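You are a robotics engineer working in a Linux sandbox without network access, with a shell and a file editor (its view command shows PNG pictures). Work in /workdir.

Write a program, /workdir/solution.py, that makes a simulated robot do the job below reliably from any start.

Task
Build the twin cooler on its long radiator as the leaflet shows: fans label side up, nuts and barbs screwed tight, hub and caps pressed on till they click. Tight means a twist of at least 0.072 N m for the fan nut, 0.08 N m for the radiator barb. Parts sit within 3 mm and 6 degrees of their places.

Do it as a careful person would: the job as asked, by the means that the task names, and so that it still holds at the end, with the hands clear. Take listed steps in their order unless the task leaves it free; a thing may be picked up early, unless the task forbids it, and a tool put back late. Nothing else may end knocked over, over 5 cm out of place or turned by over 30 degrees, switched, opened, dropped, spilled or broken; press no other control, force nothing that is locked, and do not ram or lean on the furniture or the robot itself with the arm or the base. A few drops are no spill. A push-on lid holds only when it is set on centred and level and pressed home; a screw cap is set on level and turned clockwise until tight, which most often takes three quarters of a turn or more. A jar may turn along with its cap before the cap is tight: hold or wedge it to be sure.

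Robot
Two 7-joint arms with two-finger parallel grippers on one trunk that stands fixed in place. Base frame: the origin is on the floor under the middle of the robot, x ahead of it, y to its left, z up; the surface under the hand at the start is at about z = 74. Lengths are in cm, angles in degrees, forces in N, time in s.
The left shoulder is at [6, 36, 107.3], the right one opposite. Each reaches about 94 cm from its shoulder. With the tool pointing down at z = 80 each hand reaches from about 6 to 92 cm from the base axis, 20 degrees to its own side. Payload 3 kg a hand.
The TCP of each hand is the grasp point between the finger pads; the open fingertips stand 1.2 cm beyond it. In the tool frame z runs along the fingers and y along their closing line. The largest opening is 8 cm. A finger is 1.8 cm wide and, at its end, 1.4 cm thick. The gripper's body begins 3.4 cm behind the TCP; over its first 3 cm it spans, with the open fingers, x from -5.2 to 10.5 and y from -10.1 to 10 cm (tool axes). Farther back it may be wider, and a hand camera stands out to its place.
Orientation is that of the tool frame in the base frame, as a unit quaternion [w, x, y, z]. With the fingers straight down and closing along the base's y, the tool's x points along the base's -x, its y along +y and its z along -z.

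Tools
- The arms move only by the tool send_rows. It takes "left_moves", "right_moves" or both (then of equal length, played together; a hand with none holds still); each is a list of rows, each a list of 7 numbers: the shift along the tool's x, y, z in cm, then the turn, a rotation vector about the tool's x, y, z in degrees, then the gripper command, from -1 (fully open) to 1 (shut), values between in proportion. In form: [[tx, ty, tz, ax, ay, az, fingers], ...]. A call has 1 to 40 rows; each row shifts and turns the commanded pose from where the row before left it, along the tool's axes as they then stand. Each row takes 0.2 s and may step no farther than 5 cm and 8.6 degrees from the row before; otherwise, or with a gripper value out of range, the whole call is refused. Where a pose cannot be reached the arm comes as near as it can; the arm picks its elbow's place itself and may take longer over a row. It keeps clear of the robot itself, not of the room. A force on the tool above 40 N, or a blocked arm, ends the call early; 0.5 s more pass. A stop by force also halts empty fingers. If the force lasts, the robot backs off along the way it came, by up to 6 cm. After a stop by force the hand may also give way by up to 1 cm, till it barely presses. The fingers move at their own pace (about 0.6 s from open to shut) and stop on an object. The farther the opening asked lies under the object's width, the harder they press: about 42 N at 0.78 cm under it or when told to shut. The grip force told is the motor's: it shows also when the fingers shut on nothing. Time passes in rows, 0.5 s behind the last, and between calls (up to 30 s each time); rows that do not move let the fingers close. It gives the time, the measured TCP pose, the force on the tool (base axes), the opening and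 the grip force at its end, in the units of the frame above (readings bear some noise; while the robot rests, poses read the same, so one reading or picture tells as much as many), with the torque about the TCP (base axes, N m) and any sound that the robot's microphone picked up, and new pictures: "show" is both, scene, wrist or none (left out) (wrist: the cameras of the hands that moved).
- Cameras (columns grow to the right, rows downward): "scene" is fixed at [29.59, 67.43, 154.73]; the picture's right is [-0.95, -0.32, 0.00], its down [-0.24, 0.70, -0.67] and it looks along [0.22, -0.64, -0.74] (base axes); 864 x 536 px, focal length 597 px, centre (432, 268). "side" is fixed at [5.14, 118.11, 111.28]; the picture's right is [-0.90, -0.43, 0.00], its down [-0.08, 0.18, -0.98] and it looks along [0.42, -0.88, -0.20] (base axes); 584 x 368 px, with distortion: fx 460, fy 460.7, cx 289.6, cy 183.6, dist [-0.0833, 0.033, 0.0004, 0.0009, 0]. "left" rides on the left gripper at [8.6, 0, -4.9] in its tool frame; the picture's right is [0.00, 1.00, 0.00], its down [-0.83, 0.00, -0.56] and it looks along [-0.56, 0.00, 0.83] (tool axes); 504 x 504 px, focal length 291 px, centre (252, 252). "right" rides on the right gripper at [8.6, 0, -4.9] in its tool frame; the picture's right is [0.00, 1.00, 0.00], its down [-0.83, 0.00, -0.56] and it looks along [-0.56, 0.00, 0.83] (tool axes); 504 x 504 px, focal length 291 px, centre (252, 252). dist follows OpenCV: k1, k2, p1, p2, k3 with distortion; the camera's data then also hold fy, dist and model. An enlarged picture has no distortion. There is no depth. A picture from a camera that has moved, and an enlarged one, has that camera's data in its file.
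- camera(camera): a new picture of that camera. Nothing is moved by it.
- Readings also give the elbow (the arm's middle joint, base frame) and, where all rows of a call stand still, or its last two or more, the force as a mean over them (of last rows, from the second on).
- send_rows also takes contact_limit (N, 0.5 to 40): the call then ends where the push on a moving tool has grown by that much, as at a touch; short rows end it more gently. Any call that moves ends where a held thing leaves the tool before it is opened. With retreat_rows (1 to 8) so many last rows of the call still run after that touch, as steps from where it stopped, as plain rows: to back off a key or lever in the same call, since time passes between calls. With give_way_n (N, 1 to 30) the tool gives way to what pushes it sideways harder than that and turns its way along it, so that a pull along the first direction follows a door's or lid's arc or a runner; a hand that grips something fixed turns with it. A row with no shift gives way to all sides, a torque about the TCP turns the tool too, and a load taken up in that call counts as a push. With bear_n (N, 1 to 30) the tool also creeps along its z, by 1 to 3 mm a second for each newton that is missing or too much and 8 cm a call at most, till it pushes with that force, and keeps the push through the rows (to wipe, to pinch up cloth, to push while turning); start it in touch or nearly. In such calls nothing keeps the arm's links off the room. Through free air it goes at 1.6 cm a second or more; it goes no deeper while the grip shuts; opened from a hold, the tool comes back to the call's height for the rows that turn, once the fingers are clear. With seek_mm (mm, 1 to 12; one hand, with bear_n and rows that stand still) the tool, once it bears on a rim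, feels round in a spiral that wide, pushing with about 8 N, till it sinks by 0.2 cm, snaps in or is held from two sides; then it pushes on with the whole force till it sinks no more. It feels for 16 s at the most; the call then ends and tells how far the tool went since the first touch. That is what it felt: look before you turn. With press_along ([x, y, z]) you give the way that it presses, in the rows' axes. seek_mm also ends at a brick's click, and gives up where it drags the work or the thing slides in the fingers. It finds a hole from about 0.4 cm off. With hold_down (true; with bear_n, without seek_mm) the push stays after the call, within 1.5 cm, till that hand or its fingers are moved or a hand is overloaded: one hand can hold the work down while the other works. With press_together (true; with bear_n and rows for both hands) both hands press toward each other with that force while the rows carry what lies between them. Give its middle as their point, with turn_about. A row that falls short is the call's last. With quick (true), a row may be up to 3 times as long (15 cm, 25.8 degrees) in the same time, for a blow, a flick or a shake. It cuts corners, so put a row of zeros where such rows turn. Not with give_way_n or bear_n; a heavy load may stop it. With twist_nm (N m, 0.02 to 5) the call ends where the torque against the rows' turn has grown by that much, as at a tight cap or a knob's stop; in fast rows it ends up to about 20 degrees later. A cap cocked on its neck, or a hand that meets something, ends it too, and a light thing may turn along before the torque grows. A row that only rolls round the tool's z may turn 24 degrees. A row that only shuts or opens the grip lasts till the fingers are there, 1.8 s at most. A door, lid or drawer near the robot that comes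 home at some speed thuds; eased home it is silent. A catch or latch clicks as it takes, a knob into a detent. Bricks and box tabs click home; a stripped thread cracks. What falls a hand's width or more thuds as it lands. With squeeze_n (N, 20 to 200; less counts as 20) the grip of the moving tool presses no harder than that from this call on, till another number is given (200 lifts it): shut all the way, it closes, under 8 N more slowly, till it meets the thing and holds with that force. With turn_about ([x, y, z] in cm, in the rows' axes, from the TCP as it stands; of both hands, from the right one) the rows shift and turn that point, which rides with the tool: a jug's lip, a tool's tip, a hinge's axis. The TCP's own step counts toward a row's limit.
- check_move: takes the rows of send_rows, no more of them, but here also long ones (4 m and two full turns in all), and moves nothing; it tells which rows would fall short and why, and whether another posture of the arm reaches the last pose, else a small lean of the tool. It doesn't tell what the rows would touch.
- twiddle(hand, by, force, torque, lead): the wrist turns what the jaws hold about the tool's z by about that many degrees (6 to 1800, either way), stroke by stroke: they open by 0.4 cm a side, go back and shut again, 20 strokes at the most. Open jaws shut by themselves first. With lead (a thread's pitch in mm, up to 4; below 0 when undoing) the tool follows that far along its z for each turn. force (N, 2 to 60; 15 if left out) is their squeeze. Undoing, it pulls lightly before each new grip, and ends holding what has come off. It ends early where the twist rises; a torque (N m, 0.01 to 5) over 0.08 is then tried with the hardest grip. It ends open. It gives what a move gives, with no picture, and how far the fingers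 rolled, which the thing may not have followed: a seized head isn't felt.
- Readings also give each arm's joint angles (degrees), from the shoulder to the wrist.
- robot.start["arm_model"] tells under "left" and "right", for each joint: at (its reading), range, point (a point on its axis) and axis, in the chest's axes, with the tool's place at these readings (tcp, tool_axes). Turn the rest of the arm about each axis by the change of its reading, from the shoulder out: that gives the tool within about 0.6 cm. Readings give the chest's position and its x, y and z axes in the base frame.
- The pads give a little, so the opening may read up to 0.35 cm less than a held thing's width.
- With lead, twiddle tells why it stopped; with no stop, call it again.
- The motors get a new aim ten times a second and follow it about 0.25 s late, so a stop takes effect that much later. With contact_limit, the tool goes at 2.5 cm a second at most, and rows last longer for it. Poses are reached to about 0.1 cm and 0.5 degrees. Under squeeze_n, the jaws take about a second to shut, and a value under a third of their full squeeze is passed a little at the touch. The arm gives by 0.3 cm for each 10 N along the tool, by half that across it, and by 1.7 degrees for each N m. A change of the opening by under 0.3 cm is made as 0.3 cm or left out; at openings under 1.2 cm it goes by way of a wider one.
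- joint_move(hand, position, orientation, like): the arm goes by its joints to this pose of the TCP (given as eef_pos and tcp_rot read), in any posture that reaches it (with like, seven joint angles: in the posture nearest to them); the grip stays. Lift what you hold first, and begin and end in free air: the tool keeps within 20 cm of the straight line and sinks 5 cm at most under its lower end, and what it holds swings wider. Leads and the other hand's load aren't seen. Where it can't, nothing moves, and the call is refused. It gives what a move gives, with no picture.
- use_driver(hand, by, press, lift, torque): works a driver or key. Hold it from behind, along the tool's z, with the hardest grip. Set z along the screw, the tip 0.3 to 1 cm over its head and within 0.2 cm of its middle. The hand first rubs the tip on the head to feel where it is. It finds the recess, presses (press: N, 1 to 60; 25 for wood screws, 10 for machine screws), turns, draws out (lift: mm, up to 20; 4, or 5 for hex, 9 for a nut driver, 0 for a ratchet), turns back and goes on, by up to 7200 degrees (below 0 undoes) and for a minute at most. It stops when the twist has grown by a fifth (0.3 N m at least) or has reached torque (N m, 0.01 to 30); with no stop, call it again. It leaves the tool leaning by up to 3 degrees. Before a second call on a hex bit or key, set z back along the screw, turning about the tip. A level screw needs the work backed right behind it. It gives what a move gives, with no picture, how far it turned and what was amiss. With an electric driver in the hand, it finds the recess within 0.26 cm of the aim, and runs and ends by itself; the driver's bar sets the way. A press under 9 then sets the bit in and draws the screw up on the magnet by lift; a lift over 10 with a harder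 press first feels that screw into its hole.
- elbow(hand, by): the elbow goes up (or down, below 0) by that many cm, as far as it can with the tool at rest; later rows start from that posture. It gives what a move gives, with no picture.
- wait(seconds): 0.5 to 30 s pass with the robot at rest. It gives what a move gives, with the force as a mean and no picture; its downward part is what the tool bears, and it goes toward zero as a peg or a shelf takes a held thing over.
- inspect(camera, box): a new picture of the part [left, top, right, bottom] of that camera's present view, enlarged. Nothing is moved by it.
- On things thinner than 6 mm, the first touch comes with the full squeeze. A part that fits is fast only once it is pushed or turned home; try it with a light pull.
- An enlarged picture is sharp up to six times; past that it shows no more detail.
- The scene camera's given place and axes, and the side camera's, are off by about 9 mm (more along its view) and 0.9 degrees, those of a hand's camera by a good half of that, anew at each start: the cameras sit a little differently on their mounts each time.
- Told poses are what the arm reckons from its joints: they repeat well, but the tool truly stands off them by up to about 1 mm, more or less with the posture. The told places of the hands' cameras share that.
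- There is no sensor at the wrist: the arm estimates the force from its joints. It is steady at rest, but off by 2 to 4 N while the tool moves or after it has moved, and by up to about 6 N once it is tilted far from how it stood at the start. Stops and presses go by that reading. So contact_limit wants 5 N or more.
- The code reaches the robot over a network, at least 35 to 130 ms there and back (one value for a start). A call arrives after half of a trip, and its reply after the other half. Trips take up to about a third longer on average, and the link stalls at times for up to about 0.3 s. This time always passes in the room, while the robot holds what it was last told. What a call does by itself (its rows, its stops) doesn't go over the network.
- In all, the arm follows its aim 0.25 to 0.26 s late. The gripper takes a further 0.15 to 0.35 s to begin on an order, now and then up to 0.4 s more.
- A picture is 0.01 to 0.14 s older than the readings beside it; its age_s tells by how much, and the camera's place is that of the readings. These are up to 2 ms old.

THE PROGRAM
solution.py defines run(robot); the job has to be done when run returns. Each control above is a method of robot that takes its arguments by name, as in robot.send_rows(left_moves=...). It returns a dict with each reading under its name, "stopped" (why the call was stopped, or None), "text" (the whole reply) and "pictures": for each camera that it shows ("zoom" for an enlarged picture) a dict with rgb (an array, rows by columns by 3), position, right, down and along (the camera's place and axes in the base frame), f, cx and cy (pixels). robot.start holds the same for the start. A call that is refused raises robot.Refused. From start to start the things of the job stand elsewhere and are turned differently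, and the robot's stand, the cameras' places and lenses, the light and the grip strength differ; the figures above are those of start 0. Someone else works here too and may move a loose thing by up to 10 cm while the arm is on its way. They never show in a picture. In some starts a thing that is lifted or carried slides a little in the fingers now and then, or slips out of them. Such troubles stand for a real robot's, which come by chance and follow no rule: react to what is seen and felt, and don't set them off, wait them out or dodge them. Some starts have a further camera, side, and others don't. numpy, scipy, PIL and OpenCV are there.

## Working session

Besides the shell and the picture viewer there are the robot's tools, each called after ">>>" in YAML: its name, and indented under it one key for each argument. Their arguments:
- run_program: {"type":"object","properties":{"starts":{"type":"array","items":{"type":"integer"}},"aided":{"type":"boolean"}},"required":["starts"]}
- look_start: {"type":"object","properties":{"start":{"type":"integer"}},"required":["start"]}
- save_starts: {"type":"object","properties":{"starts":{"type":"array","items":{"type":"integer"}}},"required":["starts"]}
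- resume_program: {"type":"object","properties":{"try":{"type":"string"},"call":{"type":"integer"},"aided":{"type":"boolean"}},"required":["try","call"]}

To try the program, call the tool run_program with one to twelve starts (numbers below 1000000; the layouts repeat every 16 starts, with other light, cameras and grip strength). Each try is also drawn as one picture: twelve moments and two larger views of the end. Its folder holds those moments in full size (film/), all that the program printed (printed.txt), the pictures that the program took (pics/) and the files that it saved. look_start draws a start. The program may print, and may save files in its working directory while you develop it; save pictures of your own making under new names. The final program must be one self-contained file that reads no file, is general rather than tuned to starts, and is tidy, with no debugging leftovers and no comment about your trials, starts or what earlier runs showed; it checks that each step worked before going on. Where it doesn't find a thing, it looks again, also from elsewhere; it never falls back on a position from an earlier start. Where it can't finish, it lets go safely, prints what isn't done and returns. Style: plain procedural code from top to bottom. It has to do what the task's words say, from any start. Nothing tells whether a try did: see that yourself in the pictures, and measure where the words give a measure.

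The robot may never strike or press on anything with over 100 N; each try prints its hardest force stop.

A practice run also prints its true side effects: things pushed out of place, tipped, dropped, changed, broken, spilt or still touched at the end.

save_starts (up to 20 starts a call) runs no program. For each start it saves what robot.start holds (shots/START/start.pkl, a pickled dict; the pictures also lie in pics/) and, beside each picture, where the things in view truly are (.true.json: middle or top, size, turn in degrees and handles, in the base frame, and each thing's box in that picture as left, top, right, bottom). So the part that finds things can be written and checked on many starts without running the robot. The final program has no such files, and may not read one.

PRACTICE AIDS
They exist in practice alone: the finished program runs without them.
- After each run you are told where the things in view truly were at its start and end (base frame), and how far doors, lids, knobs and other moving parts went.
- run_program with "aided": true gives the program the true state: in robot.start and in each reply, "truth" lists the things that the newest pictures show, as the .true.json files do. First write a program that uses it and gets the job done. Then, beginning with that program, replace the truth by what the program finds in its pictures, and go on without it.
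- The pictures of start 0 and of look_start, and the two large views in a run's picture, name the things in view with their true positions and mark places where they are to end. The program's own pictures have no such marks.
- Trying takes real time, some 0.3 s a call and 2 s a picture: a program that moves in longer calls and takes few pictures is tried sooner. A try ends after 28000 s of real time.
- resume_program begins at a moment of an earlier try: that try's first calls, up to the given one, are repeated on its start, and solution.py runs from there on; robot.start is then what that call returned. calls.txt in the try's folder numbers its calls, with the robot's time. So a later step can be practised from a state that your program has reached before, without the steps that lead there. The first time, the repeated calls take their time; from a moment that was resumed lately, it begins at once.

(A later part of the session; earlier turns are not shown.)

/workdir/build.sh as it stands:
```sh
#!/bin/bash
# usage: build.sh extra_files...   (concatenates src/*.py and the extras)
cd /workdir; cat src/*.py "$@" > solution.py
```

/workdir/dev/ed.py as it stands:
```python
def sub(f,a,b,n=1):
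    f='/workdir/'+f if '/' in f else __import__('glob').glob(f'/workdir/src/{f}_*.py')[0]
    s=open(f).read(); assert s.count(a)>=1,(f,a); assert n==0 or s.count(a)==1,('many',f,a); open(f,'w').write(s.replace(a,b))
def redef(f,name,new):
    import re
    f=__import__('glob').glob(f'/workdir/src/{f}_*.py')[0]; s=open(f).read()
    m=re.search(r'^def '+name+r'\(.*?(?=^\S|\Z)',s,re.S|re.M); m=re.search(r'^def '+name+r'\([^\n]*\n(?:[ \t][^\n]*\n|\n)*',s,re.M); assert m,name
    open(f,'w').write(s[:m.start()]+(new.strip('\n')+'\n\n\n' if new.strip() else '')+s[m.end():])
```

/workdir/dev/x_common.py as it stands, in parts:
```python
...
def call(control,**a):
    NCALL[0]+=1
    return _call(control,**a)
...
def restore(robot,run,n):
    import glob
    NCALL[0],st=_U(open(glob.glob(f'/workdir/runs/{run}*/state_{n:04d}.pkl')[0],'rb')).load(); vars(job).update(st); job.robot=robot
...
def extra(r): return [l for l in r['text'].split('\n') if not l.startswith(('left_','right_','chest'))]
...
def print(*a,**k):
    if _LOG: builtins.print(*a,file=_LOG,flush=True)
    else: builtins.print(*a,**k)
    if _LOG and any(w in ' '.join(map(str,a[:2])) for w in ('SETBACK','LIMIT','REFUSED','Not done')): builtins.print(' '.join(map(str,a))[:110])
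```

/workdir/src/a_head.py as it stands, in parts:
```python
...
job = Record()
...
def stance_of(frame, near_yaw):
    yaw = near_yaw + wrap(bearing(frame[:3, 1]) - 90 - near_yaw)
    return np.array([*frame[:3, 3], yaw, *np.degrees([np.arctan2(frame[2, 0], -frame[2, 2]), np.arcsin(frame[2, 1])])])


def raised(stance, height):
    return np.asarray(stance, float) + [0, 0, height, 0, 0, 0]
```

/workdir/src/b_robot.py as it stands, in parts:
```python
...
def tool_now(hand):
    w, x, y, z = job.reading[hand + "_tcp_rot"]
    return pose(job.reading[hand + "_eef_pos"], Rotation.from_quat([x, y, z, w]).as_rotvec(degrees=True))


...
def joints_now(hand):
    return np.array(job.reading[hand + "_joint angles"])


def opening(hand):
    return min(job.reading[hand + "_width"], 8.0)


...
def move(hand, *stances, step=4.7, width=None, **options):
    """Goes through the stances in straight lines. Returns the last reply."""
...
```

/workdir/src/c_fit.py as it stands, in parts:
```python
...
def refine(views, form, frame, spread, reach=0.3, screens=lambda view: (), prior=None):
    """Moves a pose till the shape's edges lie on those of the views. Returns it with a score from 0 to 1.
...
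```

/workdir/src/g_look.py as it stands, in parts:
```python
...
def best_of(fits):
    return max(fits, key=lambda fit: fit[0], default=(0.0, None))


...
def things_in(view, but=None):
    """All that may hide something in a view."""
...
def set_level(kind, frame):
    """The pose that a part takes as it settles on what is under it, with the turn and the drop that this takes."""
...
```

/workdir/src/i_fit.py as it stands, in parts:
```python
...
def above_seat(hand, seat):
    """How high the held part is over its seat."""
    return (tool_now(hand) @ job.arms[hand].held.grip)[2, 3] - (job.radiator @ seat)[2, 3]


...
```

```bash
cd /workdir; for s in 5 8 14 15; do echo "== $s"; grep -E "way |set on|twiddle|fitted|SETBACK|pressed|after|NOT ARR|slide|lined|grip nut|shut" runs/019_start$s/log.txt | cut -c1-175 | sed 's/the twist at the wrist rose to the torque asked for/TQ/; s/stopped in row 1 (.* hand): the force on the tool changed by as muc/CONTACT/' | awk 'NR<=52' ; done
```

```text
== 5
[65] shut 0.2 0.25 [-0.003 -0.012 -0.022]
[82] way right [ 57.556 -13.708  78.434 178.477   0.108  -0.065] 30
[93] lined [-0.011  0.031 -0.003 -0.02   0.155  0.227]
[94] slide -0.06 stopped in row 2 (right hand): the force on the tool changed by as muc tcp [ 57.57 -13.68  78.28] F [-1.1 -2.   1.7] w 0.2 []
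[100] fitted shroud 0.766 [ 0.034  0.073 -0.053 -0.083  0.265  0.212]
[109] shut 3.92 4.0 [ 0.016 -0.041  0.005]
[126] way right [ 57.372 -19.504  80.598  88.697   0.551   0.549] 30
[137] lined [ 0.019 -0.007  0.075 -0.218 -0.098 -0.409]
[138] slide -0.005 CONTACT tcp [ 57.35 -19.5   80.62] F [-1.  -1.3 -0.4] w 3.92 []
[144] fitted fan 0.76 [ 0.02   0.006 -0.035  0.322  0.1   -0.119]
[154] shut 2.66 2.8 [-0.032 -0.021  0.042]
[173] way left [  57.353  -19.532   82.262 -136.372    0.083   -0.156] 30
[185] lined [ 0.047 -0.022  0.06  -0.092 -0.189 -0.172]
[186] slide 0.62 CONTACTh tcp [ 57.47 -19.62  82.88] F [-0.4 -1.1  0.7] w 2.66 []
[198] lined [-0.029 -0.01   0.098  0.04   0.133  0.416]
[199] slide 0.038  tcp [ 57.52 -19.62  82.29] F [-2.7  3.3  6.7] w 2.66 []
[205] fitted guard 0.521 [ 0.059  0.057  0.001 -0.103 -0.205  0.095]
[220] shut 1.69 1.8 [ 0.006 -0.012  0.032]
[222] grip nut 0.815 [ 0.037  0.002 -0.038  0.154  0.206 -0.032] 0.327
[226] grip nut 0.717 [-0.001 -0.007  0.002 -0.197 -0.147  0.074] 0.474
[231] way right [ 62.593 -25.001  82.436 168.166  -0.34    0.167] 260
[233] grip nut 0.803 [ 0.009 -0.004 -0.005 -0.134  0.044  0.176] 0.039
[239] lined [ 0.03   0.067  0.025 -0.015  0.161 -0.096]
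[240] set on 0.446 [0.07  0.027] CONTACT tcp [ 62.53 -24.93  82.85] F [ 0.2 -1.7  3.6] w 1.69 []
[241] twiddle 180.0 None 2 0.306 [-0.03  -0.003] [-0.3, -0.8, 0.9]
[243] twiddle 360.0 None 2 0.276 [ 0.01  -0.023] [-2.9, -0.9, 0.5]
[244] NOT ARRIVED right [ -0.04   -0.094  -0.049  -0.524  -0.124 -39.814] [-0.8, -0.2, -0.1] ['time: 239.9', 'right hand out of reach, approached as far as the arm can: row 19
[245] twiddle 540.0 None 3 0.316 [-0.04   0.057] [-0.3, -1.0, 0.3]
[246] NOT ARRIVED right [ -0.036  -0.074  -0.009  -0.384   0.097 -39.815] [-0.3, -1.6, -0.4] ['time: 271.2', 'right hand out of reach, approached as far as the arm can: row 24
[247] twiddle 720.0 None 3 0.276 [-0.12   0.097] [-0.7, 0.3, 0.6]
[248] NOT ARRIVED right [  0.009  -0.053  -0.02   -0.291  -0.147 -39.592] [-1.8, -1.0, 1.0] ['time: 302.7', 'right hand out of reach, approached as far as the arm can: row 24 
[249] twiddle 900.0 None 3 0.256 [-0.1    0.107] [-1.3, -0.3, 0.7]
[251] twiddle 1080.0 None 2 0.236 [-0.16   0.137] [0.1, -1.1, 0.3]
[253] twiddle 1260.0 None 2 0.166 [-0.05   0.047] [0.1, -0.5, 0.4]
[254] NOT ARRIVED right [ -0.055   0.032   0.     -0.383   0.098 -39.343] [-1.3, 0.6, 1.3] ['time: 362.0', 'right hand out of reach, approached as far as the arm can: row 19 (
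[255] twiddle 1440.0 None 3 0.146 [-0.09   0.077] [0.5, 0.1, 0.6]
[256] NOT ARRIVED right [ -0.06   -0.294  -0.028  -0.489   0.225 -39.815] [0.3, -2.1, 0.8] ['time: 395.0', 'right hand out of reach, approached as far as the arm can: row 24 (
[257] twiddle 1620.0 None 3 0.176 [-0.29   0.237] [0.4, -0.7, 1.1]
[258] NOT ARRIVED right [ -0.057  -0.08    0.041  -0.512  -0.008 -39.814] [-1.2, -2.3, 0.9] ['time: 426.5', 'right hand out of reach, approached as far as the arm can: row 24 
[259] twiddle 1800.0 None 3 0.036 [-0.3    0.317] [-1.4, -1.0, -0.2]
[260] NOT ARRIVED right [ -0.14    0.704   0.228   0.018  -0.537 -41.12 ] [0.0, -1.5, 0.8] ['time: 458.4', 'right hand out of reach, approached as far as the arm can: row 24 (
[261] twiddle 1980.0 None 3 -0.153 [-0.33  -0.113] [-0.3, -0.1, 0.8]
[262] NOT ARRIVED right [  0.043   0.012   0.02   -0.347   0.447 -39.233] [-0.8, -0.9, 2.0] ['time: 490.8', 'right hand out of reach, approached as far as the arm can: row 24 
[263] twiddle 2160.0 None 3 -0.194 [-0.59  -0.243] [-0.2, -1.7, 0.6]
[265] twiddle 2207.0 TQ 2 -0.164 [-0.44  -0.263] [-1.6, -1.1, 0.9]
[267] twiddle 2219.0 TQ 2 -0.205 [-0.46  -0.263] [0.1, -1.2, 0.2]
[269] twiddle 2231.0 TQ 2 -0.185 [-0.47  -0.253] [-0.7, -1.5, 1.0]
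[271] twiddle 2253.0 TQ 2 -0.114 [-0.44  -0.293] [0.0, -0.1, 1.2]
[273] twiddle 2275.0 TQ 2 -0.105 [-0.46  -0.273] [-1.9, -2.2, -0.8]
[275] twiddle 2334.0 TQ 2 -0.125 [-0.47  -0.323] [-1.2, -1.3, 1.2]
[277] twiddle 2394.0 TQ 2 -0.065 [-0.48  -0.353] [-0.8, -0.8, 0.1]
[279] twiddle 2424.0 TQ 2 -0.035 [-0.46  -0.413] [-0.4, -1.9, 0.9]
== 8
[63] shut 0.2 0.25 [0.052 0.023 0.073]
[78] way right [54.483 -6.171 78.412 -0.032  0.336  0.219] 0
[88] lined [-0.06   0.016 -0.028 -0.039  0.254  0.085]
[89] slide 0.043 stopped in row 2 (right hand): the force on the tool changed by as muc tcp [54.55 -6.09 78.38] F [2.2 2.4 1.2] w 0.2 []
[95] fitted shroud 0.773 [-0.081 -0.093 -0.098 -0.434  0.013 -0.012]
[104] shut 3.93 4.0 [-0.036  0.012  0.026]
[123] way right [ 54.418 -11.981  80.749  90.041   0.251  -0.153] 10
[135] lined [-0.003 -0.014  0.013  0.228 -0.343  0.293]
[136] slide -0.096 CONTACT tcp [ 54.5  -11.96  80.65] F [-0.1  0.2 -0.5] w 3.93 []
[142] fitted fan 0.699 [ 0.041 -0.013 -0.01   0.088 -0.18  -0.199]
[149] SETBACK the guard is not where it was
[194] shut 2.67 2.8 [ 0.046 -0.007 -0.022]
[213] way right [ 54.583 -11.865  82.31   44.843   0.218   0.154] 30
[225] lined [ 0.06  -0.028 -0.01  -0.207 -0.007  0.069]
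[226] slide 0.07 CONTACT tcp [ 54.53 -11.85  82.26] F [0.6 1.5 1. ] w 2.67 []
[232] fitted guard 0.58 [ 0.062 -0.024  0.054 -0.271  0.227  0.069]
[246] shut 1.63 1.8 [-0.017  0.012  0.013]
[248] grip nut 0.79 [ 0.043  0.003 -0.03   0.016  0.366 -0.559] 0.412
[252] grip nut 0.872 [-0.006  0.006  0.011  0.521  0.055 -0.114] 0.664
[255] way right [49.21  -6.637 82.337 80.227 -0.262 -0.296] 150
[257] grip nut 0.87 [-0.     0.001  0.     0.063 -0.005 -0.052] 0.175
[261] lined [-0.004 -0.002 -0.049  0.031  0.035  0.114]
[262] set on 0.421 [-0.004  0.018] CONTACT tcp [49.17 -6.66 82.85] F [-2.  -0.4  0.9] w 1.6 []
[263] twiddle 140.0 None 2 0.39 [0.036 0.058] [0.4, 1.1, 0.9]
[265] twiddle 280.0 None 2 0.32 [ 0.026 -0.032] [1.6, 2.2, -1.0]
[267] twiddle 420.0 None 2 0.29 [ 0.006 -0.042] [0.7, 2.0, -1.6]
[269] twiddle 560.0 None 2 0.25 [-0.004 -0.022] [1.1, 0.9, -0.4]
[271] twiddle 700.0 None 2 0.19 [ 0.046 -0.022] [1.0, 0.3, -0.1]
[273] twiddle 840.0 None 2 0.15 [ 0.016 -0.002] [1.0, 1.2, -1.0]
[275] twiddle 980.0 None 2 0.11 [ 0.026 -0.052] [-0.1, 1.7, -1.4]
[277] twiddle 1120.0 None 2 0.11 [ 0.066 -0.112] [1.1, -0.8, -1.1]
[279] twiddle 1260.0 None 2 0.05 [ 0.066 -0.042] [0.7, 1.6, 0.3]
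[281] twiddle 1400.0 None 2 0.03 [ 0.046 -0.172] [2.4, 2.1, 0.6]
[283] twiddle 1540.0 None 2 -0.01 [ 0.036 -0.082] [1.7, 1.9, -0.2]
[285] twiddle 1680.0 None 2 0.001 [ 0.056 -0.192] [2.4, -0.2, -0.2]
[287] twiddle 1820.0 None 2 -0.03 [ 0.036 -0.092] [-0.4, 1.9, -1.2]
[289] twiddle 1960.0 None 2 -0.13 [ 0.096 -0.192] [-0.2, 0.4, -0.1]
[291] twiddle 2044.0 TQ 2 -0.19 [ 0.086 -0.172] [0.3, 1.7, 1.7]
[293] twiddle 2184.0 None 2 -0.16 [ 0.096 -0.152] [0.6, 0.4, -0.9]
[295] twiddle 2247.0 TQ 3 -0.17 [ 0.236 -0.092] [1.1, 1.7, 0.8]
[297] twiddle 2307.0 TQ 2 -0.13 [ 0.206 -0.112] [1.1, 1.9, -0.3]
[299] twiddle 2308.0 TQ 2 -0.119 [ 0.206 -0.122] [2.4, -0.2, 0.4]
[305] fitted nut 0.308 [  0.276  -0.155  -0.522 -14.223   8.618  -0.525]
[320] shut 1.07 1.2 [-0.032 -0.031  0.048]
[347] shut 1.09 1.2 [-0.023 -0.013 -0.008]
[369] way right [ 49.459 -17.259  82.413 120.748  -0.971   0.039] 60
[376] lined [ 0.022  0.007  0.009  0.348  0.072 -0.106]
[377] set on 0.109 [ 0.022 -0.043] ['time: 615.2', "right joints allow a turn about the tool's z of: [260.0, -150.0]", 'head pan, tilt: [-11.1, 52.5]', 'heard: snap', "stopped
[378] pressed 0.099 [ 0.032 -0.053] ['time: 617.0', "right joints allow a turn about the tool's z of: [260.0, -150.0]", 'head pan, tilt: [-11.1, 52.5]']  tcp [ 49.37 -17.27  8
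[379] after 0.153
[385] fitted cap 0.883 [-0.058 -0.032  0.168 -0.356  0.635  0.117]
== 14
[63] SETBACK the shroud is not where it was
[107] shut 0.22 0.25 [ 0.006 -0.042 -0.003]
[122] way left [  63.319  -11.327   78.409 -190.468    0.198   -0.116] 0
[132] lined [-0.037 -0.027 -0.014  0.019  0.315 -0.103]
[133] slide -0.106  tcp [ 63.31 -11.25  78.31] F [-1.5  1.3  4.1] w 0.22 []
[139] fitted shroud 0.756 [ 0.026 -0.016 -0.043  0.106  0.296 -0.085]
[148] shut 3.94 4.0 [-0.004  0.059  0.065]
[165] way left [  64.26    -5.471   80.654 -100.069    0.12    -0.142] 10
[176] lined [ 0.008  0.037  0.063  0.119 -0.04   0.171]
[177] slide 0.033 CONTACTh tcp [64.33 -5.54 80.6 ] F [0.  0.5 0.8] w 3.94 []
[183] fitted fan 0.734 [ 0.018 -0.052 -0.029 -0.249  0.06   0.072]
[193] shut 2.68 2.8 [ 0.021  0.014 -0.029]
[212] way right [ 64.308  -5.564  82.244 -55.602   0.18   -0.372] 30
[224] lined [0.005 0.031 0.061 0.098 0.041 0.226]
[225] slide -0.019 CONTACT tcp [64.38 -5.64 82.25] F [ 1.1 -0.6  1. ] w 2.68 []
[231] fitted guard 0.501 [-0.034 -0.006  0.016  0.149  0.035  0.197]
[245] shut 1.6 1.8 [ 0.035 -0.012  0.118]
[247] grip nut 0.72 [ 0.087  0.003 -0.088  0.032  0.159 -0.019] 0.176
[251] grip nut 0.888 [-0.021 -0.006  0.01  -0.054  0.123  0.205] 0.316
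[256] way right [ 60.204   0.496  82.406 116.202   0.057   0.486] 190
[258] grip nut 0.902 [-0.003 -0.002  0.002 -0.124  0.038  0.276] 0.429
[261] lined [ 0.037  0.003 -0.002 -0.267 -0.403 -0.05 ]
[262] set on 0.358 [-0.003 -0.017] CONTACT tcp [60.2   0.43 82.83] F [ 2.4 -0.5  0.6] w 1.6 []
[263] twiddle 180.0 None 2 0.318 [-0.033  0.033] [1.8, -0.1, 1.4]
[265] twiddle 360.0 None 2 0.218 [-0.023 -0.127] [4.8, 0.6, 0.4]
[266] NOT ARRIVED right [  -0.058   -0.04     0.01    -0.047    0.407 -119.948] [1.7, -0.5, 1.6] ['time: 294.9', 'right hand out of reach, approached as far as the arm can: ro
[267] twiddle 540.0 None 3 0.148 [ 0.037 -0.127] [1.4, 0.8, 1.9]
[268] NOT ARRIVED right [  -0.045    0.022   -0.01    -0.282    0.552 -119.691] [1.0, -2.2, 1.2] ['time: 325.8', 'right hand out of reach, approached as far as the arm can: ro
[269] twiddle 720.0 None 3 -0.072 [ 0.017 -0.027] [1.6, -0.4, 0.7]
[271] twiddle 900.0 None 2 -0.102 [-0.023 -0.207] [0.6, 0.2, 0.5]
[272] NOT ARRIVED right [  -0.054   -0.027   -0.01    -0.356    0.434 -120.048] [-0.1, -0.3, 0.0] ['time: 364.3', 'right hand out of reach, approached as far as the arm can: r
[273] twiddle 1080.0 None 3 -0.172 [ 0.047 -0.107] [1.0, 1.0, 1.8]
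[274] NOT ARRIVED right [  -0.157   -0.      -0.009   -0.592    0.58  -120.046] [2.3, 1.5, 0.9] ['time: 395.1', 'right hand out of reach, approached as far as the arm can: row
[275] twiddle 1260.0 None 3 -0.252 [-0.033 -0.127] [0.0, -1.1, 0.9]
[276] NOT ARRIVED right [  -0.112   -0.045   -0.02    -0.047    0.407 -119.948] [0.6, -0.2, 1.4] ['time: 426.3', 'right hand out of reach, approached as far as the arm can: ro
[277] twiddle 1420.0 the grip shut on nothing 2 -0.322 [-0.163  0.023] [1.3, 0.1, -0.7]
[279] twiddle 1420.0 the jaws are shut, and hold nothing 0 -0.322 [-0.153  0.053] [0.0, 0.9, -0.4]
[283] fitted nut 0.0 [-0.004 -0.     0.155  0.021 -0.126  0.   ]
[298] shut 1.12 1.2 [-0.061  0.004  0.021]
[323] shut 1.08 1.2 [-0.01  -0.017  0.034]
[348] shut 1.08 1.2 [0.005 0.017 0.037]
[371] way right [ 59.743  -7.954  82.43  109.736  -0.008  -0.762] 80
[379] lined [ 0.041 -0.019  0.029  0.014  0.097 -0.017]
[380] set on 0.079 [-0.029  0.001] ['time: 596.9', "right joints allow a turn about the tool's z of: [240.0, -160.0]", 'heard: snap', "stopped in row 1 (right hand): the force
[381] pressed 0.069 [-0.019 -0.009] ['time: 598.7', "right joints allow a turn about the tool's z of: [240.0, -160.0]"]  tcp [59.76 -8.04 82.45] F [-6.7 -5.8 21.1] w 1.08 []
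[382] after 0.111
[388] fitted cap 0.864 [-0.032  0.037  0.12   1.685  1.212  0.298]
== 15
[63] shut 0.2 0.25 [-0.013 -0.034  0.027]
[80] way right [54.187 -4.02  78.272  5.11   0.26  -0.086] 30
[91] lined [ 0.043  0.021  0.007  0.175 -0.075  0.002]
[92] slide 0.117 stopped in row 2 (right hand): the force on the tool changed by as muc tcp [54.29 -3.92 78.34] F [ 0.  -1.6  0.2] w 0.2 []
[98] fitted shroud 0.782 [ 0.028  0.025 -0.043 -0.192 -0.024 -0.067]
[109] shut 3.92 4.0 [-0.03   0.022  0.147]
[128] way right [54.723 -9.614 80.528 94.66   0.099  0.032] 10
[140] lined [ 0.059  0.006  0.018 -0.261 -0.187  0.157]
[141] slide 0.167 CONTACT tcp [54.7  -9.53 80.63] F [-1.6 -1.6  0.5] w 3.92 []
[147] fitted fan 0.739 [-0.056  0.044 -0.037  0.074  0.038 -0.085]
[158] shut 2.66 2.8 [0.067 0.036 0.092]
[177] way right [54.679 -9.612 82.163 49.388  0.385  0.36 ] 30
[189] lined [-0.012 -0.064  0.032  0.072  0.319 -0.071]
[190] slide 0.151 CONTACT tcp [54.81 -9.66 82.29] F [-0.2 -1.6  0.3] w 2.66 []
[196] fitted guard 0.632 [-0.046 -0.023  0.075 -0.208 -0.548  0.028]
[211] shut 1.68 1.8 [-0.012  0.014 -0.016]
[213] grip nut 0.641 [-0.022  0.    -0.048 -0.129  0.567  0.196] 0.693
[217] grip nut 0.867 [ 0.005  0.002 -0.002  0.1   -0.109  0.2  ] 0.275
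[222] way left [ 60.375 -14.477  82.175 -20.715  -1.022  -0.35 ] 220
[224] grip nut 0.864 [-0.002  0.003  0.001  0.172 -0.011  0.067] 0.333
[230] lined [ 0.04  -0.003  0.036 -0.054 -0.096 -0.034]
[231] set on 0.476 [ 0.04  -0.013] CONTACTh tcp [ 60.41 -14.56  82.75] F [0.8 1.  1.6] w 1.66 []
[232] twiddle 180.0 None 2 0.446 [-0.05   0.057] [0.9, -0.1, 1.6]
[233] NOT ARRIVED left [   0.076    0.004   -0.031   -0.657    0.13  -100.41 ] [0.7, 1.3, -0.7] ['time: 227.2', 'left hand out of reach, approached as far as the arm can: row 
[234] twiddle 360.0 None 3 0.376 [-0.17   0.057] [-0.5, 1.4, 0.3]
[235] NOT ARRIVED left [ -0.047   0.017   0.01   -0.77   -0.51  -99.835] [0.8, 0.9, -1.2] ['time: 259.4', 'left hand out of reach, approached as far as the arm can: row 24 (ro
[236] twiddle 540.0 None 3 0.336 [-0.17  -0.013] [1.0, 2.1, -0.4]
[237] NOT ARRIVED left [ -0.056   0.138  -0.03   -0.398   0.087 -99.927] [0.4, 2.8, -0.5] ['time: 290.5', 'left hand out of reach, approached as far as the arm can: row 23 (ro
[238] twiddle 720.0 None 3 0.336 [-0.26   0.017] [0.9, 1.6, 0.8]
[240] twiddle 900.0 None 2 0.356 [-0.27   0.107] [1.5, 1.0, -0.3]
[242] twiddle 1080.0 None 2 0.316 [-0.35   0.137] [0.6, 2.5, -1.4]
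[243] NOT ARRIVED left [ -0.008   0.035   0.04   -0.375   0.216 -99.839] [-1.5, 1.3, 0.1] ['time: 345.9', 'left hand out of reach, approached as far as the arm can: row 11 (ro
[244] twiddle 1260.0 None 3 0.156 [-0.37   0.017] [0.7, 2.4, -0.3]
[245] NOT ARRIVED left [  0.005   0.073  -0.     -1.213  -0.031 -99.512] [0.7, 1.5, -0.5] ['time: 377.5', 'left hand out of reach, approached as far as the arm can: row 23 (ro
[246] twiddle 1440.0 None 3 0.186 [-0.55  -0.103] [-0.2, 1.1, 0.0]
[247] NOT ARRIVED left [  0.013   0.092   0.06   -0.721  -0.248 -99.03 ] [1.3, 0.8, 0.1] ['time: 408.3', 'left hand out of reach, approached as far as the arm can: row 23 (row
[248] twiddle 1620.0 None 3 0.026 [-0.54  -0.023] [0.6, 1.3, -0.7]
[249] NOT ARRIVED left [  0.031  -0.001  -0.03   -0.744  -0.376 -98.941] [0.9, 1.8, 0.4] ['time: 439.0', 'left hand out of reach, approached as far as the arm can: row 23 (row
[250] twiddle 1800.0 None 5 -0.034 [-0.48   0.027] [0.8, 2.3, -0.4]
[251] NOT ARRIVED left [  0.028   0.075  -0.01   -0.548  -0.015 -99.104] [-0.5, 1.9, 3.4] ['time: 476.1', 'left hand out of reach, approached as far as the arm can: row 10 (ro
[252] twiddle 1980.0 None 5 -0.024 [-0.58   0.047] [1.1, 1.6, -0.9]
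[253] NOT ARRIVED left [ -0.024   0.051  -0.     -0.594  -0.273 -99.353] [0.0, 0.0, 1.4] ['time: 513.0', 'left hand out of reach, approached as far as the arm can: row 9 (row 
[254] twiddle 2097.0 TQ 3 -0.024 [-0.71   0.087] [0.9, 0.2, -0.5]
[255] NOT ARRIVED left [  0.017   0.047  -0.01   -0.57   -0.143 -99.031] [1.4, 0.8, 0.0] ['time: 542.5', 'left hand out of reach, approached as far as the arm can: row 15 (row
[256] twiddle 2119.0 TQ 2 0.016 [-0.71   0.127] [1.0, 1.4, 0.9]
[257] NOT ARRIVED left [  0.042   0.027   0.03   -0.758   0.288 -98.943] [0.6, 2.1, 0.6] ['time: 568.5', 'left hand out of reach, approached as far as the arm can: row 20 (row
[258] twiddle 2151.0 TQ 2 0.026 [-0.68   0.157] [0.3, 0.1, -0.3]
[260] twiddle 2174.0 TQ 2 0.036 [-0.67   0.107] [0.8, 0.6, -1.4]
[262] twiddle 2196.0 TQ 2 0.046 [-0.66   0.127] [1.2, 0.3, -0.5]
[264] twiddle 2256.0 TQ 2 0.046 [-0.67   0.117] [1.2, 2.4, -0.6]
[266] twiddle 2286.0 TQ 2 0.086 [-0.71   0.147] [1.3, 1.2, -0.3]
[268] twiddle 2346.0 TQ 2 0.076 [-0.69   0.147] [0.5, 2.7, -0.6]
```

```bash
cd /workdir; grep -nE "^\[(14[3-9]|15[0-9]|18[0-9]|19[0-4])\]" runs/019_start8/log.txt | grep -E "study|hover|SETB|cand guard|plan|refind" | cut -c1-170; echo; grep -nE "^\[(5[6-9]|6[0-9]|9[0-9]|10[0-7])\]" runs/019_start14/log.txt | grep -E "study|hover|SETB|cand shroud|plan|refind" | cut -c1-170; grep -E "^\[(28[0-9]|3[56][0-9]|37[0-9])\]" runs/019_start14/log.txt | cut -c1-170; cat dev/m.py; python3 dev/m.py 019_start5 352 356 361 365 372
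```

```text
68:[146] study guard 0.521 [37.475  7.224 73.962] 0.003
69:[146] plan guard ['left', 'right'] left ('left', 'fit', 0, np.float64(-0.15))
70:[149] hover fit [ 37.475   7.225  75.782 -51.768  -0.002  -0.002] 0.071 [ 0.007 -0.018  0.009 -0.002  0.006 -0.1  ]
71:[149] SETBACK the guard is not where it was
74:[185] refind [0.74  0.74  0.74  0.739 0.74  0.74 ] [-0.006  0.092  0.041  0.004 -0.06  -0.029]
80:[185]   cand guard [39.   1.6] 0.904 0.455 0.032
81:[185]   cand guard [ 41.4 -43. ] 0.83 0.543 0.024
82:[185]   cand guard [70.6 13.6] 0.604 0.029 0.001
83:[185]   cand guard [34.2 15.6] 0.598 0.042 0.001
84:[185]   cand guard [53.  16.6] 0.597 0.049 0.002
104:[187] study guard 0.535 [38.844  1.547 73.98 ] 0.006
105:[187] plan guard ['left', 'right'] right ('right', 'fit', 0, np.float64(-0.58))
107:[191] hover fit [ 38.844   1.547  75.8   220.576   0.001   0.006] 0.526 [-0.077 -0.026  0.002  0.047 -0.023  0.115]

9:[57]   cand shroud [ 42.2 -20.2] 0.715 0.578 0.048
10:[57]   cand shroud [45.2 -4.2] 0.676 0.616 0.038
11:[57]   cand shroud [ 59.  -40.2] 0.207 0.373 0.085
12:[57]   cand shroud [ 46.4 -56.6] 0.19 0.143 0.011
13:[57]   cand shroud [74.  18.2] 0.167 0.087 0.004
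39:[60] study shroud 0.732 [45.017 -4.172 73.889] 0.017
40:[60] plan shroud ['left', 'right'] left ('left', 'fit', 0, np.float64(-1.0))
41:[63] hover fit [ 50.635  -4.768  75.321 -96.062  -0.003   0.017] 0.056 [ 0.018 -0.02  -0.003  0.006  0.015  0.119]
42:[63] SETBACK the shroud is not where it was
44:[98] refind [0.607 0.608 0.609 0.609 0.43  0.609] [ 0.077 -0.059  0.098  0.003  0.082 -0.045]
47:[98]   cand shroud [ 42.2 -20.2] 0.709 0.585 0.039
48:[98]   cand shroud [40.4 -5.8] 0.648 0.658 0.063
49:[98]   cand shroud [ 59.  -40.2] 0.209 0.378 0.084
50:[98]   cand shroud [ 51.  -10.2] 0.202 0.135 0.003
51:[98]   cand shroud [ 46.4 -56.6] 0.192 0.148 0.031
77:[101] study shroud 0.716 [40.185 -5.794 73.878] 0.003
78:[101] plan shroud ['left', 'right'] left ('left', 'fit', 0, np.float64(-1.0))
79:[104] hover fit [ 45.794  -6.473  75.32  -96.902  -0.002  -0.003] 0.714 [-0.027  0.007  0.033 -0.013  0.064 -0.082]
[282] radiator 1 0.0 [ 0.     0.     0.029 -0.013  0.009 -0.   ] 74.0
[283] fitted nut 0.0 [-0.004 -0.     0.155  0.021 -0.126  0.   ]
[283] checkpoint fit
[350] grip cap 0.865 [ 0.027 -0.021 -0.012 -0.963  0.212 -0.046] 0.935
[354] grip cap 0.86 [-0.039  0.012  0.027  0.147 -0.204  0.179] 0.141
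[359] radiator 5 0.186 [-0.223  0.05   0.189 -0.13   0.031  0.69 ] 74.159
[363] refind [0.459 0.459 0.457 0.46  0.191 0.147] [-1.725  1.019 -0.026 -0.012  0.034 -4.816]
[366] grip cap 0.866 [-0.004  0.003 -0.007  0.173 -0.037  0.071] 0.139
[371] radiator 5 0.611 [ 0.054 -0.016 -0.057 -0.286  0.315 -0.15 ] 73.888
[371] way right [ 59.743  -7.954  82.43  109.736  -0.008  -0.762] 80
[373] grip cap 0.866 [ 0.     0.002 -0.     0.128 -0.01   0.031] 0.584
[378] radiator 5 0.546 [ 0.006  0.026 -0.008  0.039 -0.193 -0.003] 73.879
[379] lined [ 0.041 -0.019  0.029  0.014  0.097 -0.017]
[379] checkpoint press
"""montage of trace pictures: m.py run n1 n2 ... (call numbers or globs)"""
import sys,glob,cv2,numpy as np
run=glob.glob('/workdir/runs/'+sys.argv[1]+'*')[0] if not sys.argv[1].startswith('/') else sys.argv[1]
fs=[f for a in sys.argv[2:] for f in sorted(glob.glob(run+('/v%04d_*.jpg'%int(a) if a.isdigit() else '/'+a)))]
n=min(len(fs),3 if len(fs)<=6 and len(fs)!=4 else 4); S=420 if n<=3 else 340
ims=[cv2.resize(cv2.imread(f),(S,S),interpolation=cv2.INTER_AREA) for f in fs]
while len(ims)%n: ims.append(np.zeros_like(ims[0]))
cv2.imwrite('/workdir/pics/a.png',np.vstack([np.hstack(ims[i:i+n]) for i in range(0,len(ims),n)])); print(len(fs))
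6
```

View /workdir/pics/a.png

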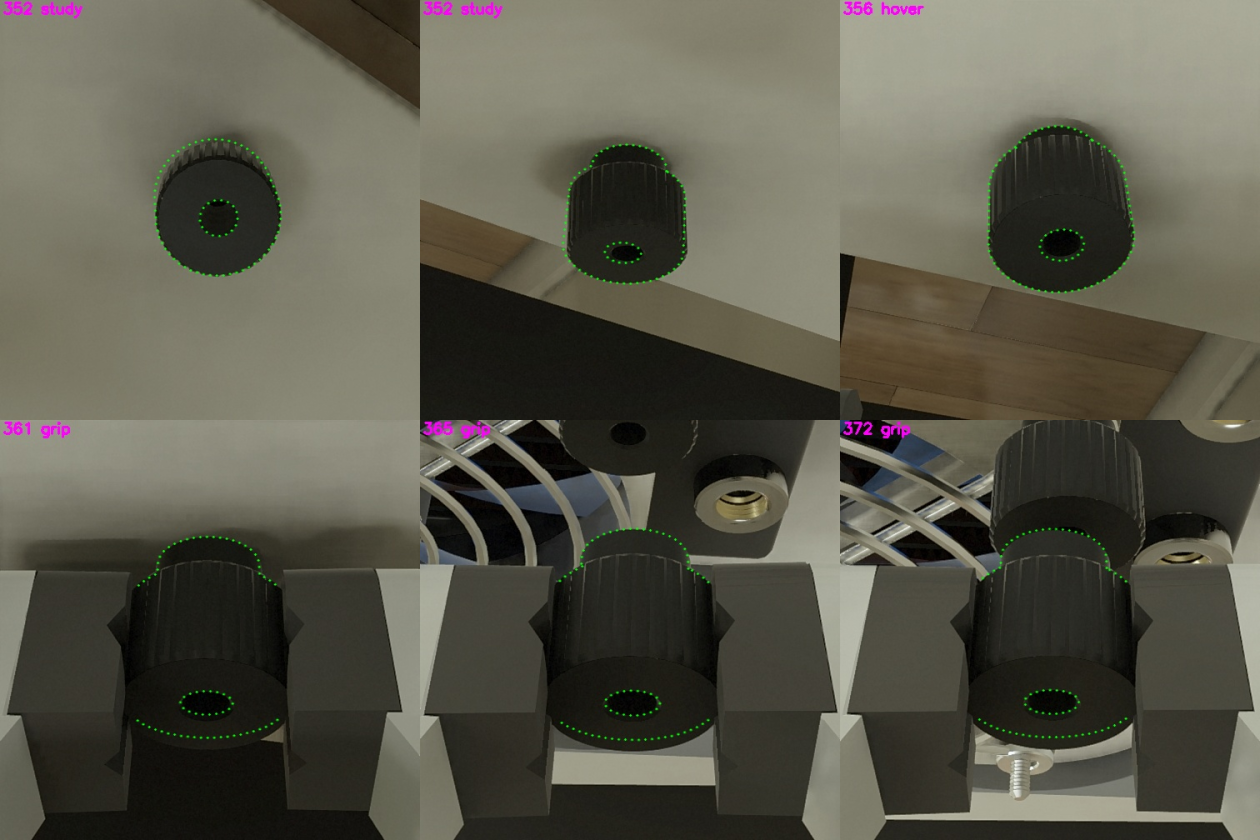

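```bash
cd /workdir; cat > /tmp/p.py <<'EOF'
exec(open('/workdir/dev/ed.py').read())
redef('b','resync','''
def resync(hand, frame=None):
    """Takes the measured pose as the commanded one. The joints tell how far round the wrist is wound."""
    arm = job.arms[hand]
    arm.command = tool_now(hand) if frame is None else frame
    arm.stance = stance_of(arm.command, (-1 if hand == "left" else 1) * joints_now(hand) @ [1, 0, 1, 0, 0, 0, -1])
''')
redef('g','fit_loose','''
def fit_loose(views, part, frame, reach=0.15):
    """The score and pose of a loose part, taken as level unless it fits clearly better otherwise."""
    kind, screens = part.kind, lambda view: things_in(view, part)
    frame, score = refine(views, kind.form, frame, [0.3, 0.3, 0.3, 8, 8, 8], reach, screens)
    level, turn, drop = set_level(kind, frame)
    fits = [(0.8 * score, frame)]
    if turn < (4 if kind.period == 90 else 12) and abs(drop) < 0.3:
        fits.append(refine(views, kind.form, level, [0.3, 0.3, 0.02, 0.05, 0.05, 3], 0.12, screens)[::-1])
    return best_of(fits)
''')
EOF
python3 /tmp/p.py; cat > dev/e2.py <<'EOF'
def run(robot):
    restore(robot,'019_start8',261); job.reading=robot.start
    way,stance,hand=job.more['way'],job.more['stance'],job.more['hand']
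    arm=job.arms[hand]
    def tr():
        r=call('camera',camera='scene'); t=r['truth']
        items=t if isinstance(t,list) else t.get('things',t)
        out=[]
        for x in (items.values() if isinstance(items,dict) else items):
            s=str(x)
            if 'radiator' in s.lower()[:40] and 'barb' not in s[:40] or ('nut' in s[:40] and ' 81.' in s or 'nut' in s[:40] and ' 82.' in s): out.append({k:v for k,v in x.items() if k not in('box','size','picture','camera')})
        return out
    reply = move(hand, raised(stance, -0.4), contact_limit=6)
    print('set on',above_seat(hand,way.seat),tr())
    centred=np.r_[(job.radiator@way.seat)[:2,3],stance[2:4],0,0]; turned=0; n=0
    while turned<3000 and n<5:
        reply = call("twiddle", hand=hand, by=130, force=22, torque=0.12, lead=0.7)
        resync(hand); arm.fingers=1-opening(hand)/4; turned+=reply['fingers rolled']; n+=bool(reply['stopped'])
        print(turned,reply['stopped'],reply['strokes'],round(above_seat(hand,way.seat),2),arm.stance-centred,reply[hand+'_wrist_torque'],[l for l in extra(reply) if 'heard' in l],tr() if turned>1500 or turned<300 else '')
        move(hand,raised(centred,max(0,0.42-0.07*turned/360)))
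    print(extra(reply))
EOF
./build.sh dev/x_common.py dev/e2.py; ls runs/019_start8/state*; sed -n 255,266p runs/019_start8/calls.txt | cut -c1-120
```

```text
runs/019_start8/state_0000.pkl
runs/019_start8/state_0095.pkl
runs/019_start8/state_0142.pkl
runs/019_start8/state_0150.pkl
runs/019_start8/state_0232.pkl
runs/019_start8/state_0261.pkl
runs/019_start8/state_0305.pkl
runs/019_start8/state_0376.pkl
255 244.9 s inspect
256 246.8 s send_rows
257 246.9 s inspect
258 247.1 s camera
259 247.3 s inspect
260 247.3 s inspect
261 249.0 s send_rows
262 250.3 s send_rows
263 258.1 s twiddle
264 262.3 s send_rows
265 271.0 s twiddle
266 275.2 s send_rows
```

>>> resume_program:
  try: "019_start8"
  call: 261
  aided: true

```text
start 8: the program ran to its end; ended at 511 s after 56 calls; force stops 0; side effects: none; picture: runs/020_start8/film.png
truly, at the start (base frame, cm): long radiator middle [54.5, -18.5, 77.7], turned -90.0 degrees; fan shroud middle [37.9, -10.0, 74.5], turned 74.0 degrees; radiator fan middle [58.1, 5.2, 75.2], turned 88.0 degrees; finger guard middle [37.4, 7.3, 74.7], turned -97.0 degrees; fan shroud middle [39.1, -26.6, 74.5], turned -96.0 degrees; radiator fan middle [57.8, -42.8, 75.2], turned -21.0 degrees; finger guard middle [41.3, -43.0, 74.7], turned -94.0 degrees; radiator barb middle [31.8, -59.0, 75.0], turned -29.0 degrees; radiator barb middle [52.9, -61.3, 75.0], turned 154.0 degrees; fan hub middle [63.8, 21.6, 75.0], turned 90.0 degrees; fan nut middle [70.8, 13.9, 74.8], turned -19.0 degrees; fan nut middle [52.9, 16.9, 75.2], turned -152.0 degrees; fan nut middle [33.9, 15.9, 74.8], turned -80.0 degrees; fan nut middle [55.5, 24.0, 74.8], turned -50.0 degrees; stud cap middle [51.9, -51.6, 74.6], turned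 39.0 degrees; stud cap middle [43.0, -62.7, 74.6], turned -46.0 degrees
truly, at the end (base frame, cm): long radiator middle [54.5, -18.5, 77.7], turned -90.0 degrees; fan shroud middle [54.4, -11.9, 77.5], turned 91.0 degrees; radiator fan middle [54.4, -11.9, 79.2], turned -179.0 degrees; finger guard middle [54.4, -11.9, 81.2], turned 90.0 degrees; fan shroud middle [39.1, -26.6, 74.5], turned -96.0 degrees; radiator fan middle [57.8, -42.8, 75.2], turned -21.0 degrees; finger guard middle [41.3, -43.0, 74.7], turned -94.0 degrees; radiator barb middle [31.8, -59.0, 75.0], turned -29.0 degrees; radiator barb middle [52.9, -61.3, 75.0], turned 154.0 degrees; fan hub middle [63.8, 21.6, 75.0], turned 90.0 degrees; fan nut middle [70.8, 13.9, 74.8], turned -19.0 degrees; fan nut middle [49.2, -6.7, 81.5], turned -176.0 degrees; fan nut middle [33.9, 15.9, 74.8], turned -80.0 degrees; fan nut middle [55.5, 24.0, 74.8], turned -50.0 degrees; leaflet middle [81.2, -30.0, 87.3], turned -90.0 degrees
```

```bash
cd /workdir; cut -c1-420 runs/020_start8/log.txt
```

```text
set on 0.3906313353566304 [{'name': 'long radiator', 'centre': [54.5, -18.4, 77.7], 'yaw': -90.0, 'tilt': 0, 'foot_top_z': [74.0, 81.3]}, {'name': 'radiator fan', 'centre': [54.5, -11.8, 79.2], 'yaw': -180.0, 'tilt': 0, 'foot_top_z': [78.0, 80.5]}, {'name': 'radiator fan', 'centre': [57.8, -42.8, 75.2], 'yaw': -21.0, 'tilt': 0, 'foot_top_z': [74.0, 76.5]}, {'name': 'fan nut', 'centre': [49.2, -6.6, 81.9], 'yaw': -125
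130.0 None 2 0.38 [   0.007   -0.057    0.381 -130.21     0.865    0.228] [-0.01, 0.17, 0.02] [] [{'name': 'long radiator', 'centre': [54.5, -18.4, 77.7], 'yaw': -90.0, 'tilt': 0, 'foot_top_z': [74.0, 81.3]}, {'name': 'radiator fan', 'centre': [54.5, -11.8, 79.2], 'yaw': -180.0, 'tilt': 0, 'foot_top_z': [78.0, 80.5]}, {'name': 'radiator fan', 'centre': [57.8, -42.8, 75.2], 'yaw': -21.0, 'tilt': 0, 'foot_top_z': [74.0
260.0 None 2 0.39 [   0.007    0.083    0.391 -129.696    0.104   -0.048] [-0.07, 0.03, -0.01] [] [{'name': 'long radiator', 'centre': [54.5, -18.5, 77.7], 'yaw': -90.0, 'tilt': 0, 'foot_top_z': [74.0, 81.3]}, {'name': 'radiator fan', 'centre': [54.5, -11.8, 79.2], 'yaw': -180.0, 'tilt': 0, 'foot_top_z': [78.0, 80.5]}, {'name': 'radiator fan', 'centre': [57.8, -42.8, 75.2], 'yaw': -21.0, 'tilt': 0, 'foot_top_z': [74.
390.0 None 2 0.35 [   0.037   -0.077    0.351 -130.209   -0.408   -0.062] [-0.1, -0.05, 0.03] [] 
520.0 None 2 0.3 [  -0.033    0.003    0.301 -129.848   -0.       0.   ] [0.2, 0.01, -0.02] [] 
650.0 None 2 0.28 [   0.017   -0.067    0.281 -130.057    0.297    0.367] [-0.07, 0.16, -0.02] [] 
780.0 None 2 0.25 [   0.007    0.023    0.251 -129.952    0.007   -0.256] [-0.09, 0.01, -0.08] [] 
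910.0 None 2 0.25 [   0.007   -0.047    0.251 -130.208   -0.152   -0.055] [-0.15, 0.19, 0.09] [] 
1040.0 None 2 0.24 [   0.007   -0.077    0.241 -129.848   -0.096   -0.208] [-0.01, 0.14, -0.03] [] 
1170.0 None 2 0.17 [   0.007   -0.047    0.171 -129.952    0.048    0.104] [-0.11, -0.11, 0.02] [] 
1300.0 None 2 0.16 [  -0.013   -0.037    0.161 -130.208    0.152    0.055] [-0.04, 0.05, -0.03] [] 
1430.0 None 2 0.18 [  -0.033   -0.067    0.181 -129.848   -0.256   -0.008] [-0.09, 0.12, -0.01] [] 
1560.0 None 2 0.14 [  -0.053   -0.047    0.141 -130.208   -0.104    0.048] [-0.08, 0.19, -0.02] [] [{'name': 'long radiator', 'centre': [54.5, -18.5, 77.7], 'yaw': -90.0, 'tilt': 0, 'foot_top_z': [74.0, 81.3]}, {'name': 'radiator fan', 'centre': [54.4, -11.9, 79.2], 'yaw': -179.0, 'tilt': 0, 'foot_top_z': [78.0, 80.5]}, {'name': 'radiator fan', 'centre': [57.8, -42.8, 75.2], 'yaw': -21.0, 'tilt': 0, 'foot_top_z': [74
1690.0 None 2 0.13 [  -0.023   -0.087    0.131 -129.848    0.048    0.104] [-0.13, 0.04, -0.11] [] [{'name': 'long radiator', 'centre': [54.5, -18.5, 77.7], 'yaw': -90.0, 'tilt': 0, 'foot_top_z': [74.0, 81.3]}, {'name': 'radiator fan', 'centre': [54.4, -11.9, 79.2], 'yaw': -179.0, 'tilt': 0, 'foot_top_z': [78.0, 80.5]}, {'name': 'radiator fan', 'centre': [57.8, -42.8, 75.2], 'yaw': -21.0, 'tilt': 0, 'foot_top_z': [74
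1820.0 None 2 0.16 [   0.017   -0.087    0.161 -129.848   -0.048   -0.104] [-0.25, 0.18, -0.04] [] [{'name': 'long radiator', 'centre': [54.5, -18.5, 77.7], 'yaw': -90.0, 'tilt': 0, 'foot_top_z': [74.0, 81.3]}, {'name': 'radiator fan', 'centre': [54.5, -11.9, 79.2], 'yaw': -180.0, 'tilt': 0, 'foot_top_z': [78.0, 80.5]}, {'name': 'radiator fan', 'centre': [57.8, -42.8, 75.2], 'yaw': -21.0, 'tilt': 0, 'foot_top_z': [74
1950.0 None 2 -0.05 [   0.017   -0.097   -0.049 -130.056   -0.056    0.152] [-0.15, 0.17, -0.11] [] [{'name': 'long radiator', 'centre': [54.5, -18.5, 77.7], 'yaw': -90.0, 'tilt': 0, 'foot_top_z': [74.0, 81.3]}, {'name': 'radiator fan', 'centre': [54.5, -11.9, 79.2], 'yaw': -180.0, 'tilt': 0, 'foot_top_z': [78.0, 80.5]}, {'name': 'radiator fan', 'centre': [57.8, -42.8, 75.2], 'yaw': -21.0, 'tilt': 0, 'foot_top_z': [7
2080.0 None 2 0.08 [  -0.003   -0.157    0.081 -130.056    0.208   -0.097] [-0.12, 0.25, -0.06] [] [{'name': 'long radiator', 'centre': [54.5, -18.5, 77.7], 'yaw': -90.0, 'tilt': 0, 'foot_top_z': [74.0, 81.3]}, {'name': 'radiator fan', 'centre': [54.4, -11.9, 79.2], 'yaw': -179.0, 'tilt': 0, 'foot_top_z': [78.0, 80.5]}, {'name': 'radiator fan', 'centre': [57.8, -42.8, 75.2], 'yaw': -21.0, 'tilt': 0, 'foot_top_z': [74
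2118.0 the twist at the wrist rose to the torque asked for 2 0.17 [-0.053 -0.057  0.171 -3.55   0.     0.   ] [-0.13, 0.08, -0.03] [] [{'name': 'long radiator', 'centre': [54.5, -18.5, 77.7], 'yaw': -90.0, 'tilt': 0, 'foot_top_z': [74.0, 81.3]}, {'name': 'radiator fan', 'centre': [54.4, -11.9, 79.2], 'yaw': -179.0, 'tilt': 0, 'foot_top_z': [78.0, 80.5]}, {'name': 'radiator fan', 'centre': [57.8, -42.8, 75.2], 'yaw': 
2120.0 the twist at the wrist rose to the torque asked for 2 0.02 [ 0.047 -0.017  0.021 -5.107 -0.    -0.   ] [-0.25, 0.06, 0.0] [] [{'name': 'long radiator', 'centre': [54.5, -18.5, 77.7], 'yaw': -90.0, 'tilt': 0, 'foot_top_z': [74.0, 81.3]}, {'name': 'radiator fan', 'centre': [54.5, -11.9, 79.2], 'yaw': -180.0, 'tilt': 0, 'foot_top_z': [78.0, 80.5]}, {'name': 'radiator fan', 'centre': [57.8, -42.8, 75.2], 'yaw': -2
2122.0 the twist at the wrist rose to the torque asked for 2 0.07 [-0.013  0.023  0.071 -6.735  0.023  0.16 ] [-0.13, 0.03, -0.01] [] [{'name': 'long radiator', 'centre': [54.5, -18.5, 77.7], 'yaw': -90.0, 'tilt': 0, 'foot_top_z': [74.0, 81.3]}, {'name': 'radiator fan', 'centre': [54.4, -11.9, 79.2], 'yaw': -179.0, 'tilt': 0, 'foot_top_z': [78.0, 80.5]}, {'name': 'radiator fan', 'centre': [57.8, -42.8, 75.2], 'yaw': 
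2124.0 the twist at the wrist rose to the torque asked for 2 0.04 [-0.013 -0.007  0.041 -7.4    0.     0.   ] [-0.07, 0.26, 0.03] [] [{'name': 'long radiator', 'centre': [54.5, -18.5, 77.7], 'yaw': -90.0, 'tilt': 0, 'foot_top_z': [74.0, 81.3]}, {'name': 'radiator fan', 'centre': [54.4, -11.9, 79.2], 'yaw': -179.0, 'tilt': 0, 'foot_top_z': [78.0, 80.5]}, {'name': 'radiator fan', 'centre': [57.8, -42.8, 75.2], 'yaw': -
2126.0 the twist at the wrist rose to the torque asked for 2 0.03 [ 0.007 -0.007  0.031 -8.959 -0.093 -0.067] [0.16, 0.06, -0.1] [] [{'name': 'long radiator', 'centre': [54.5, -18.5, 77.7], 'yaw': -90.0, 'tilt': 0, 'foot_top_z': [74.0, 81.3]}, {'name': 'radiator fan', 'centre': [54.4, -11.9, 79.2], 'yaw': -179.0, 'tilt': 0, 'foot_top_z': [78.0, 80.5]}, {'name': 'radiator fan', 'centre': [57.8, -42.8, 75.2], 'yaw': -2
['time: 510.3', 'head pan, tilt: [-11.1, 52.5]', 'fingers rolled: 2.0', 'strokes: 2', 'stopped: the twist at the wrist rose to the torque asked for']
```

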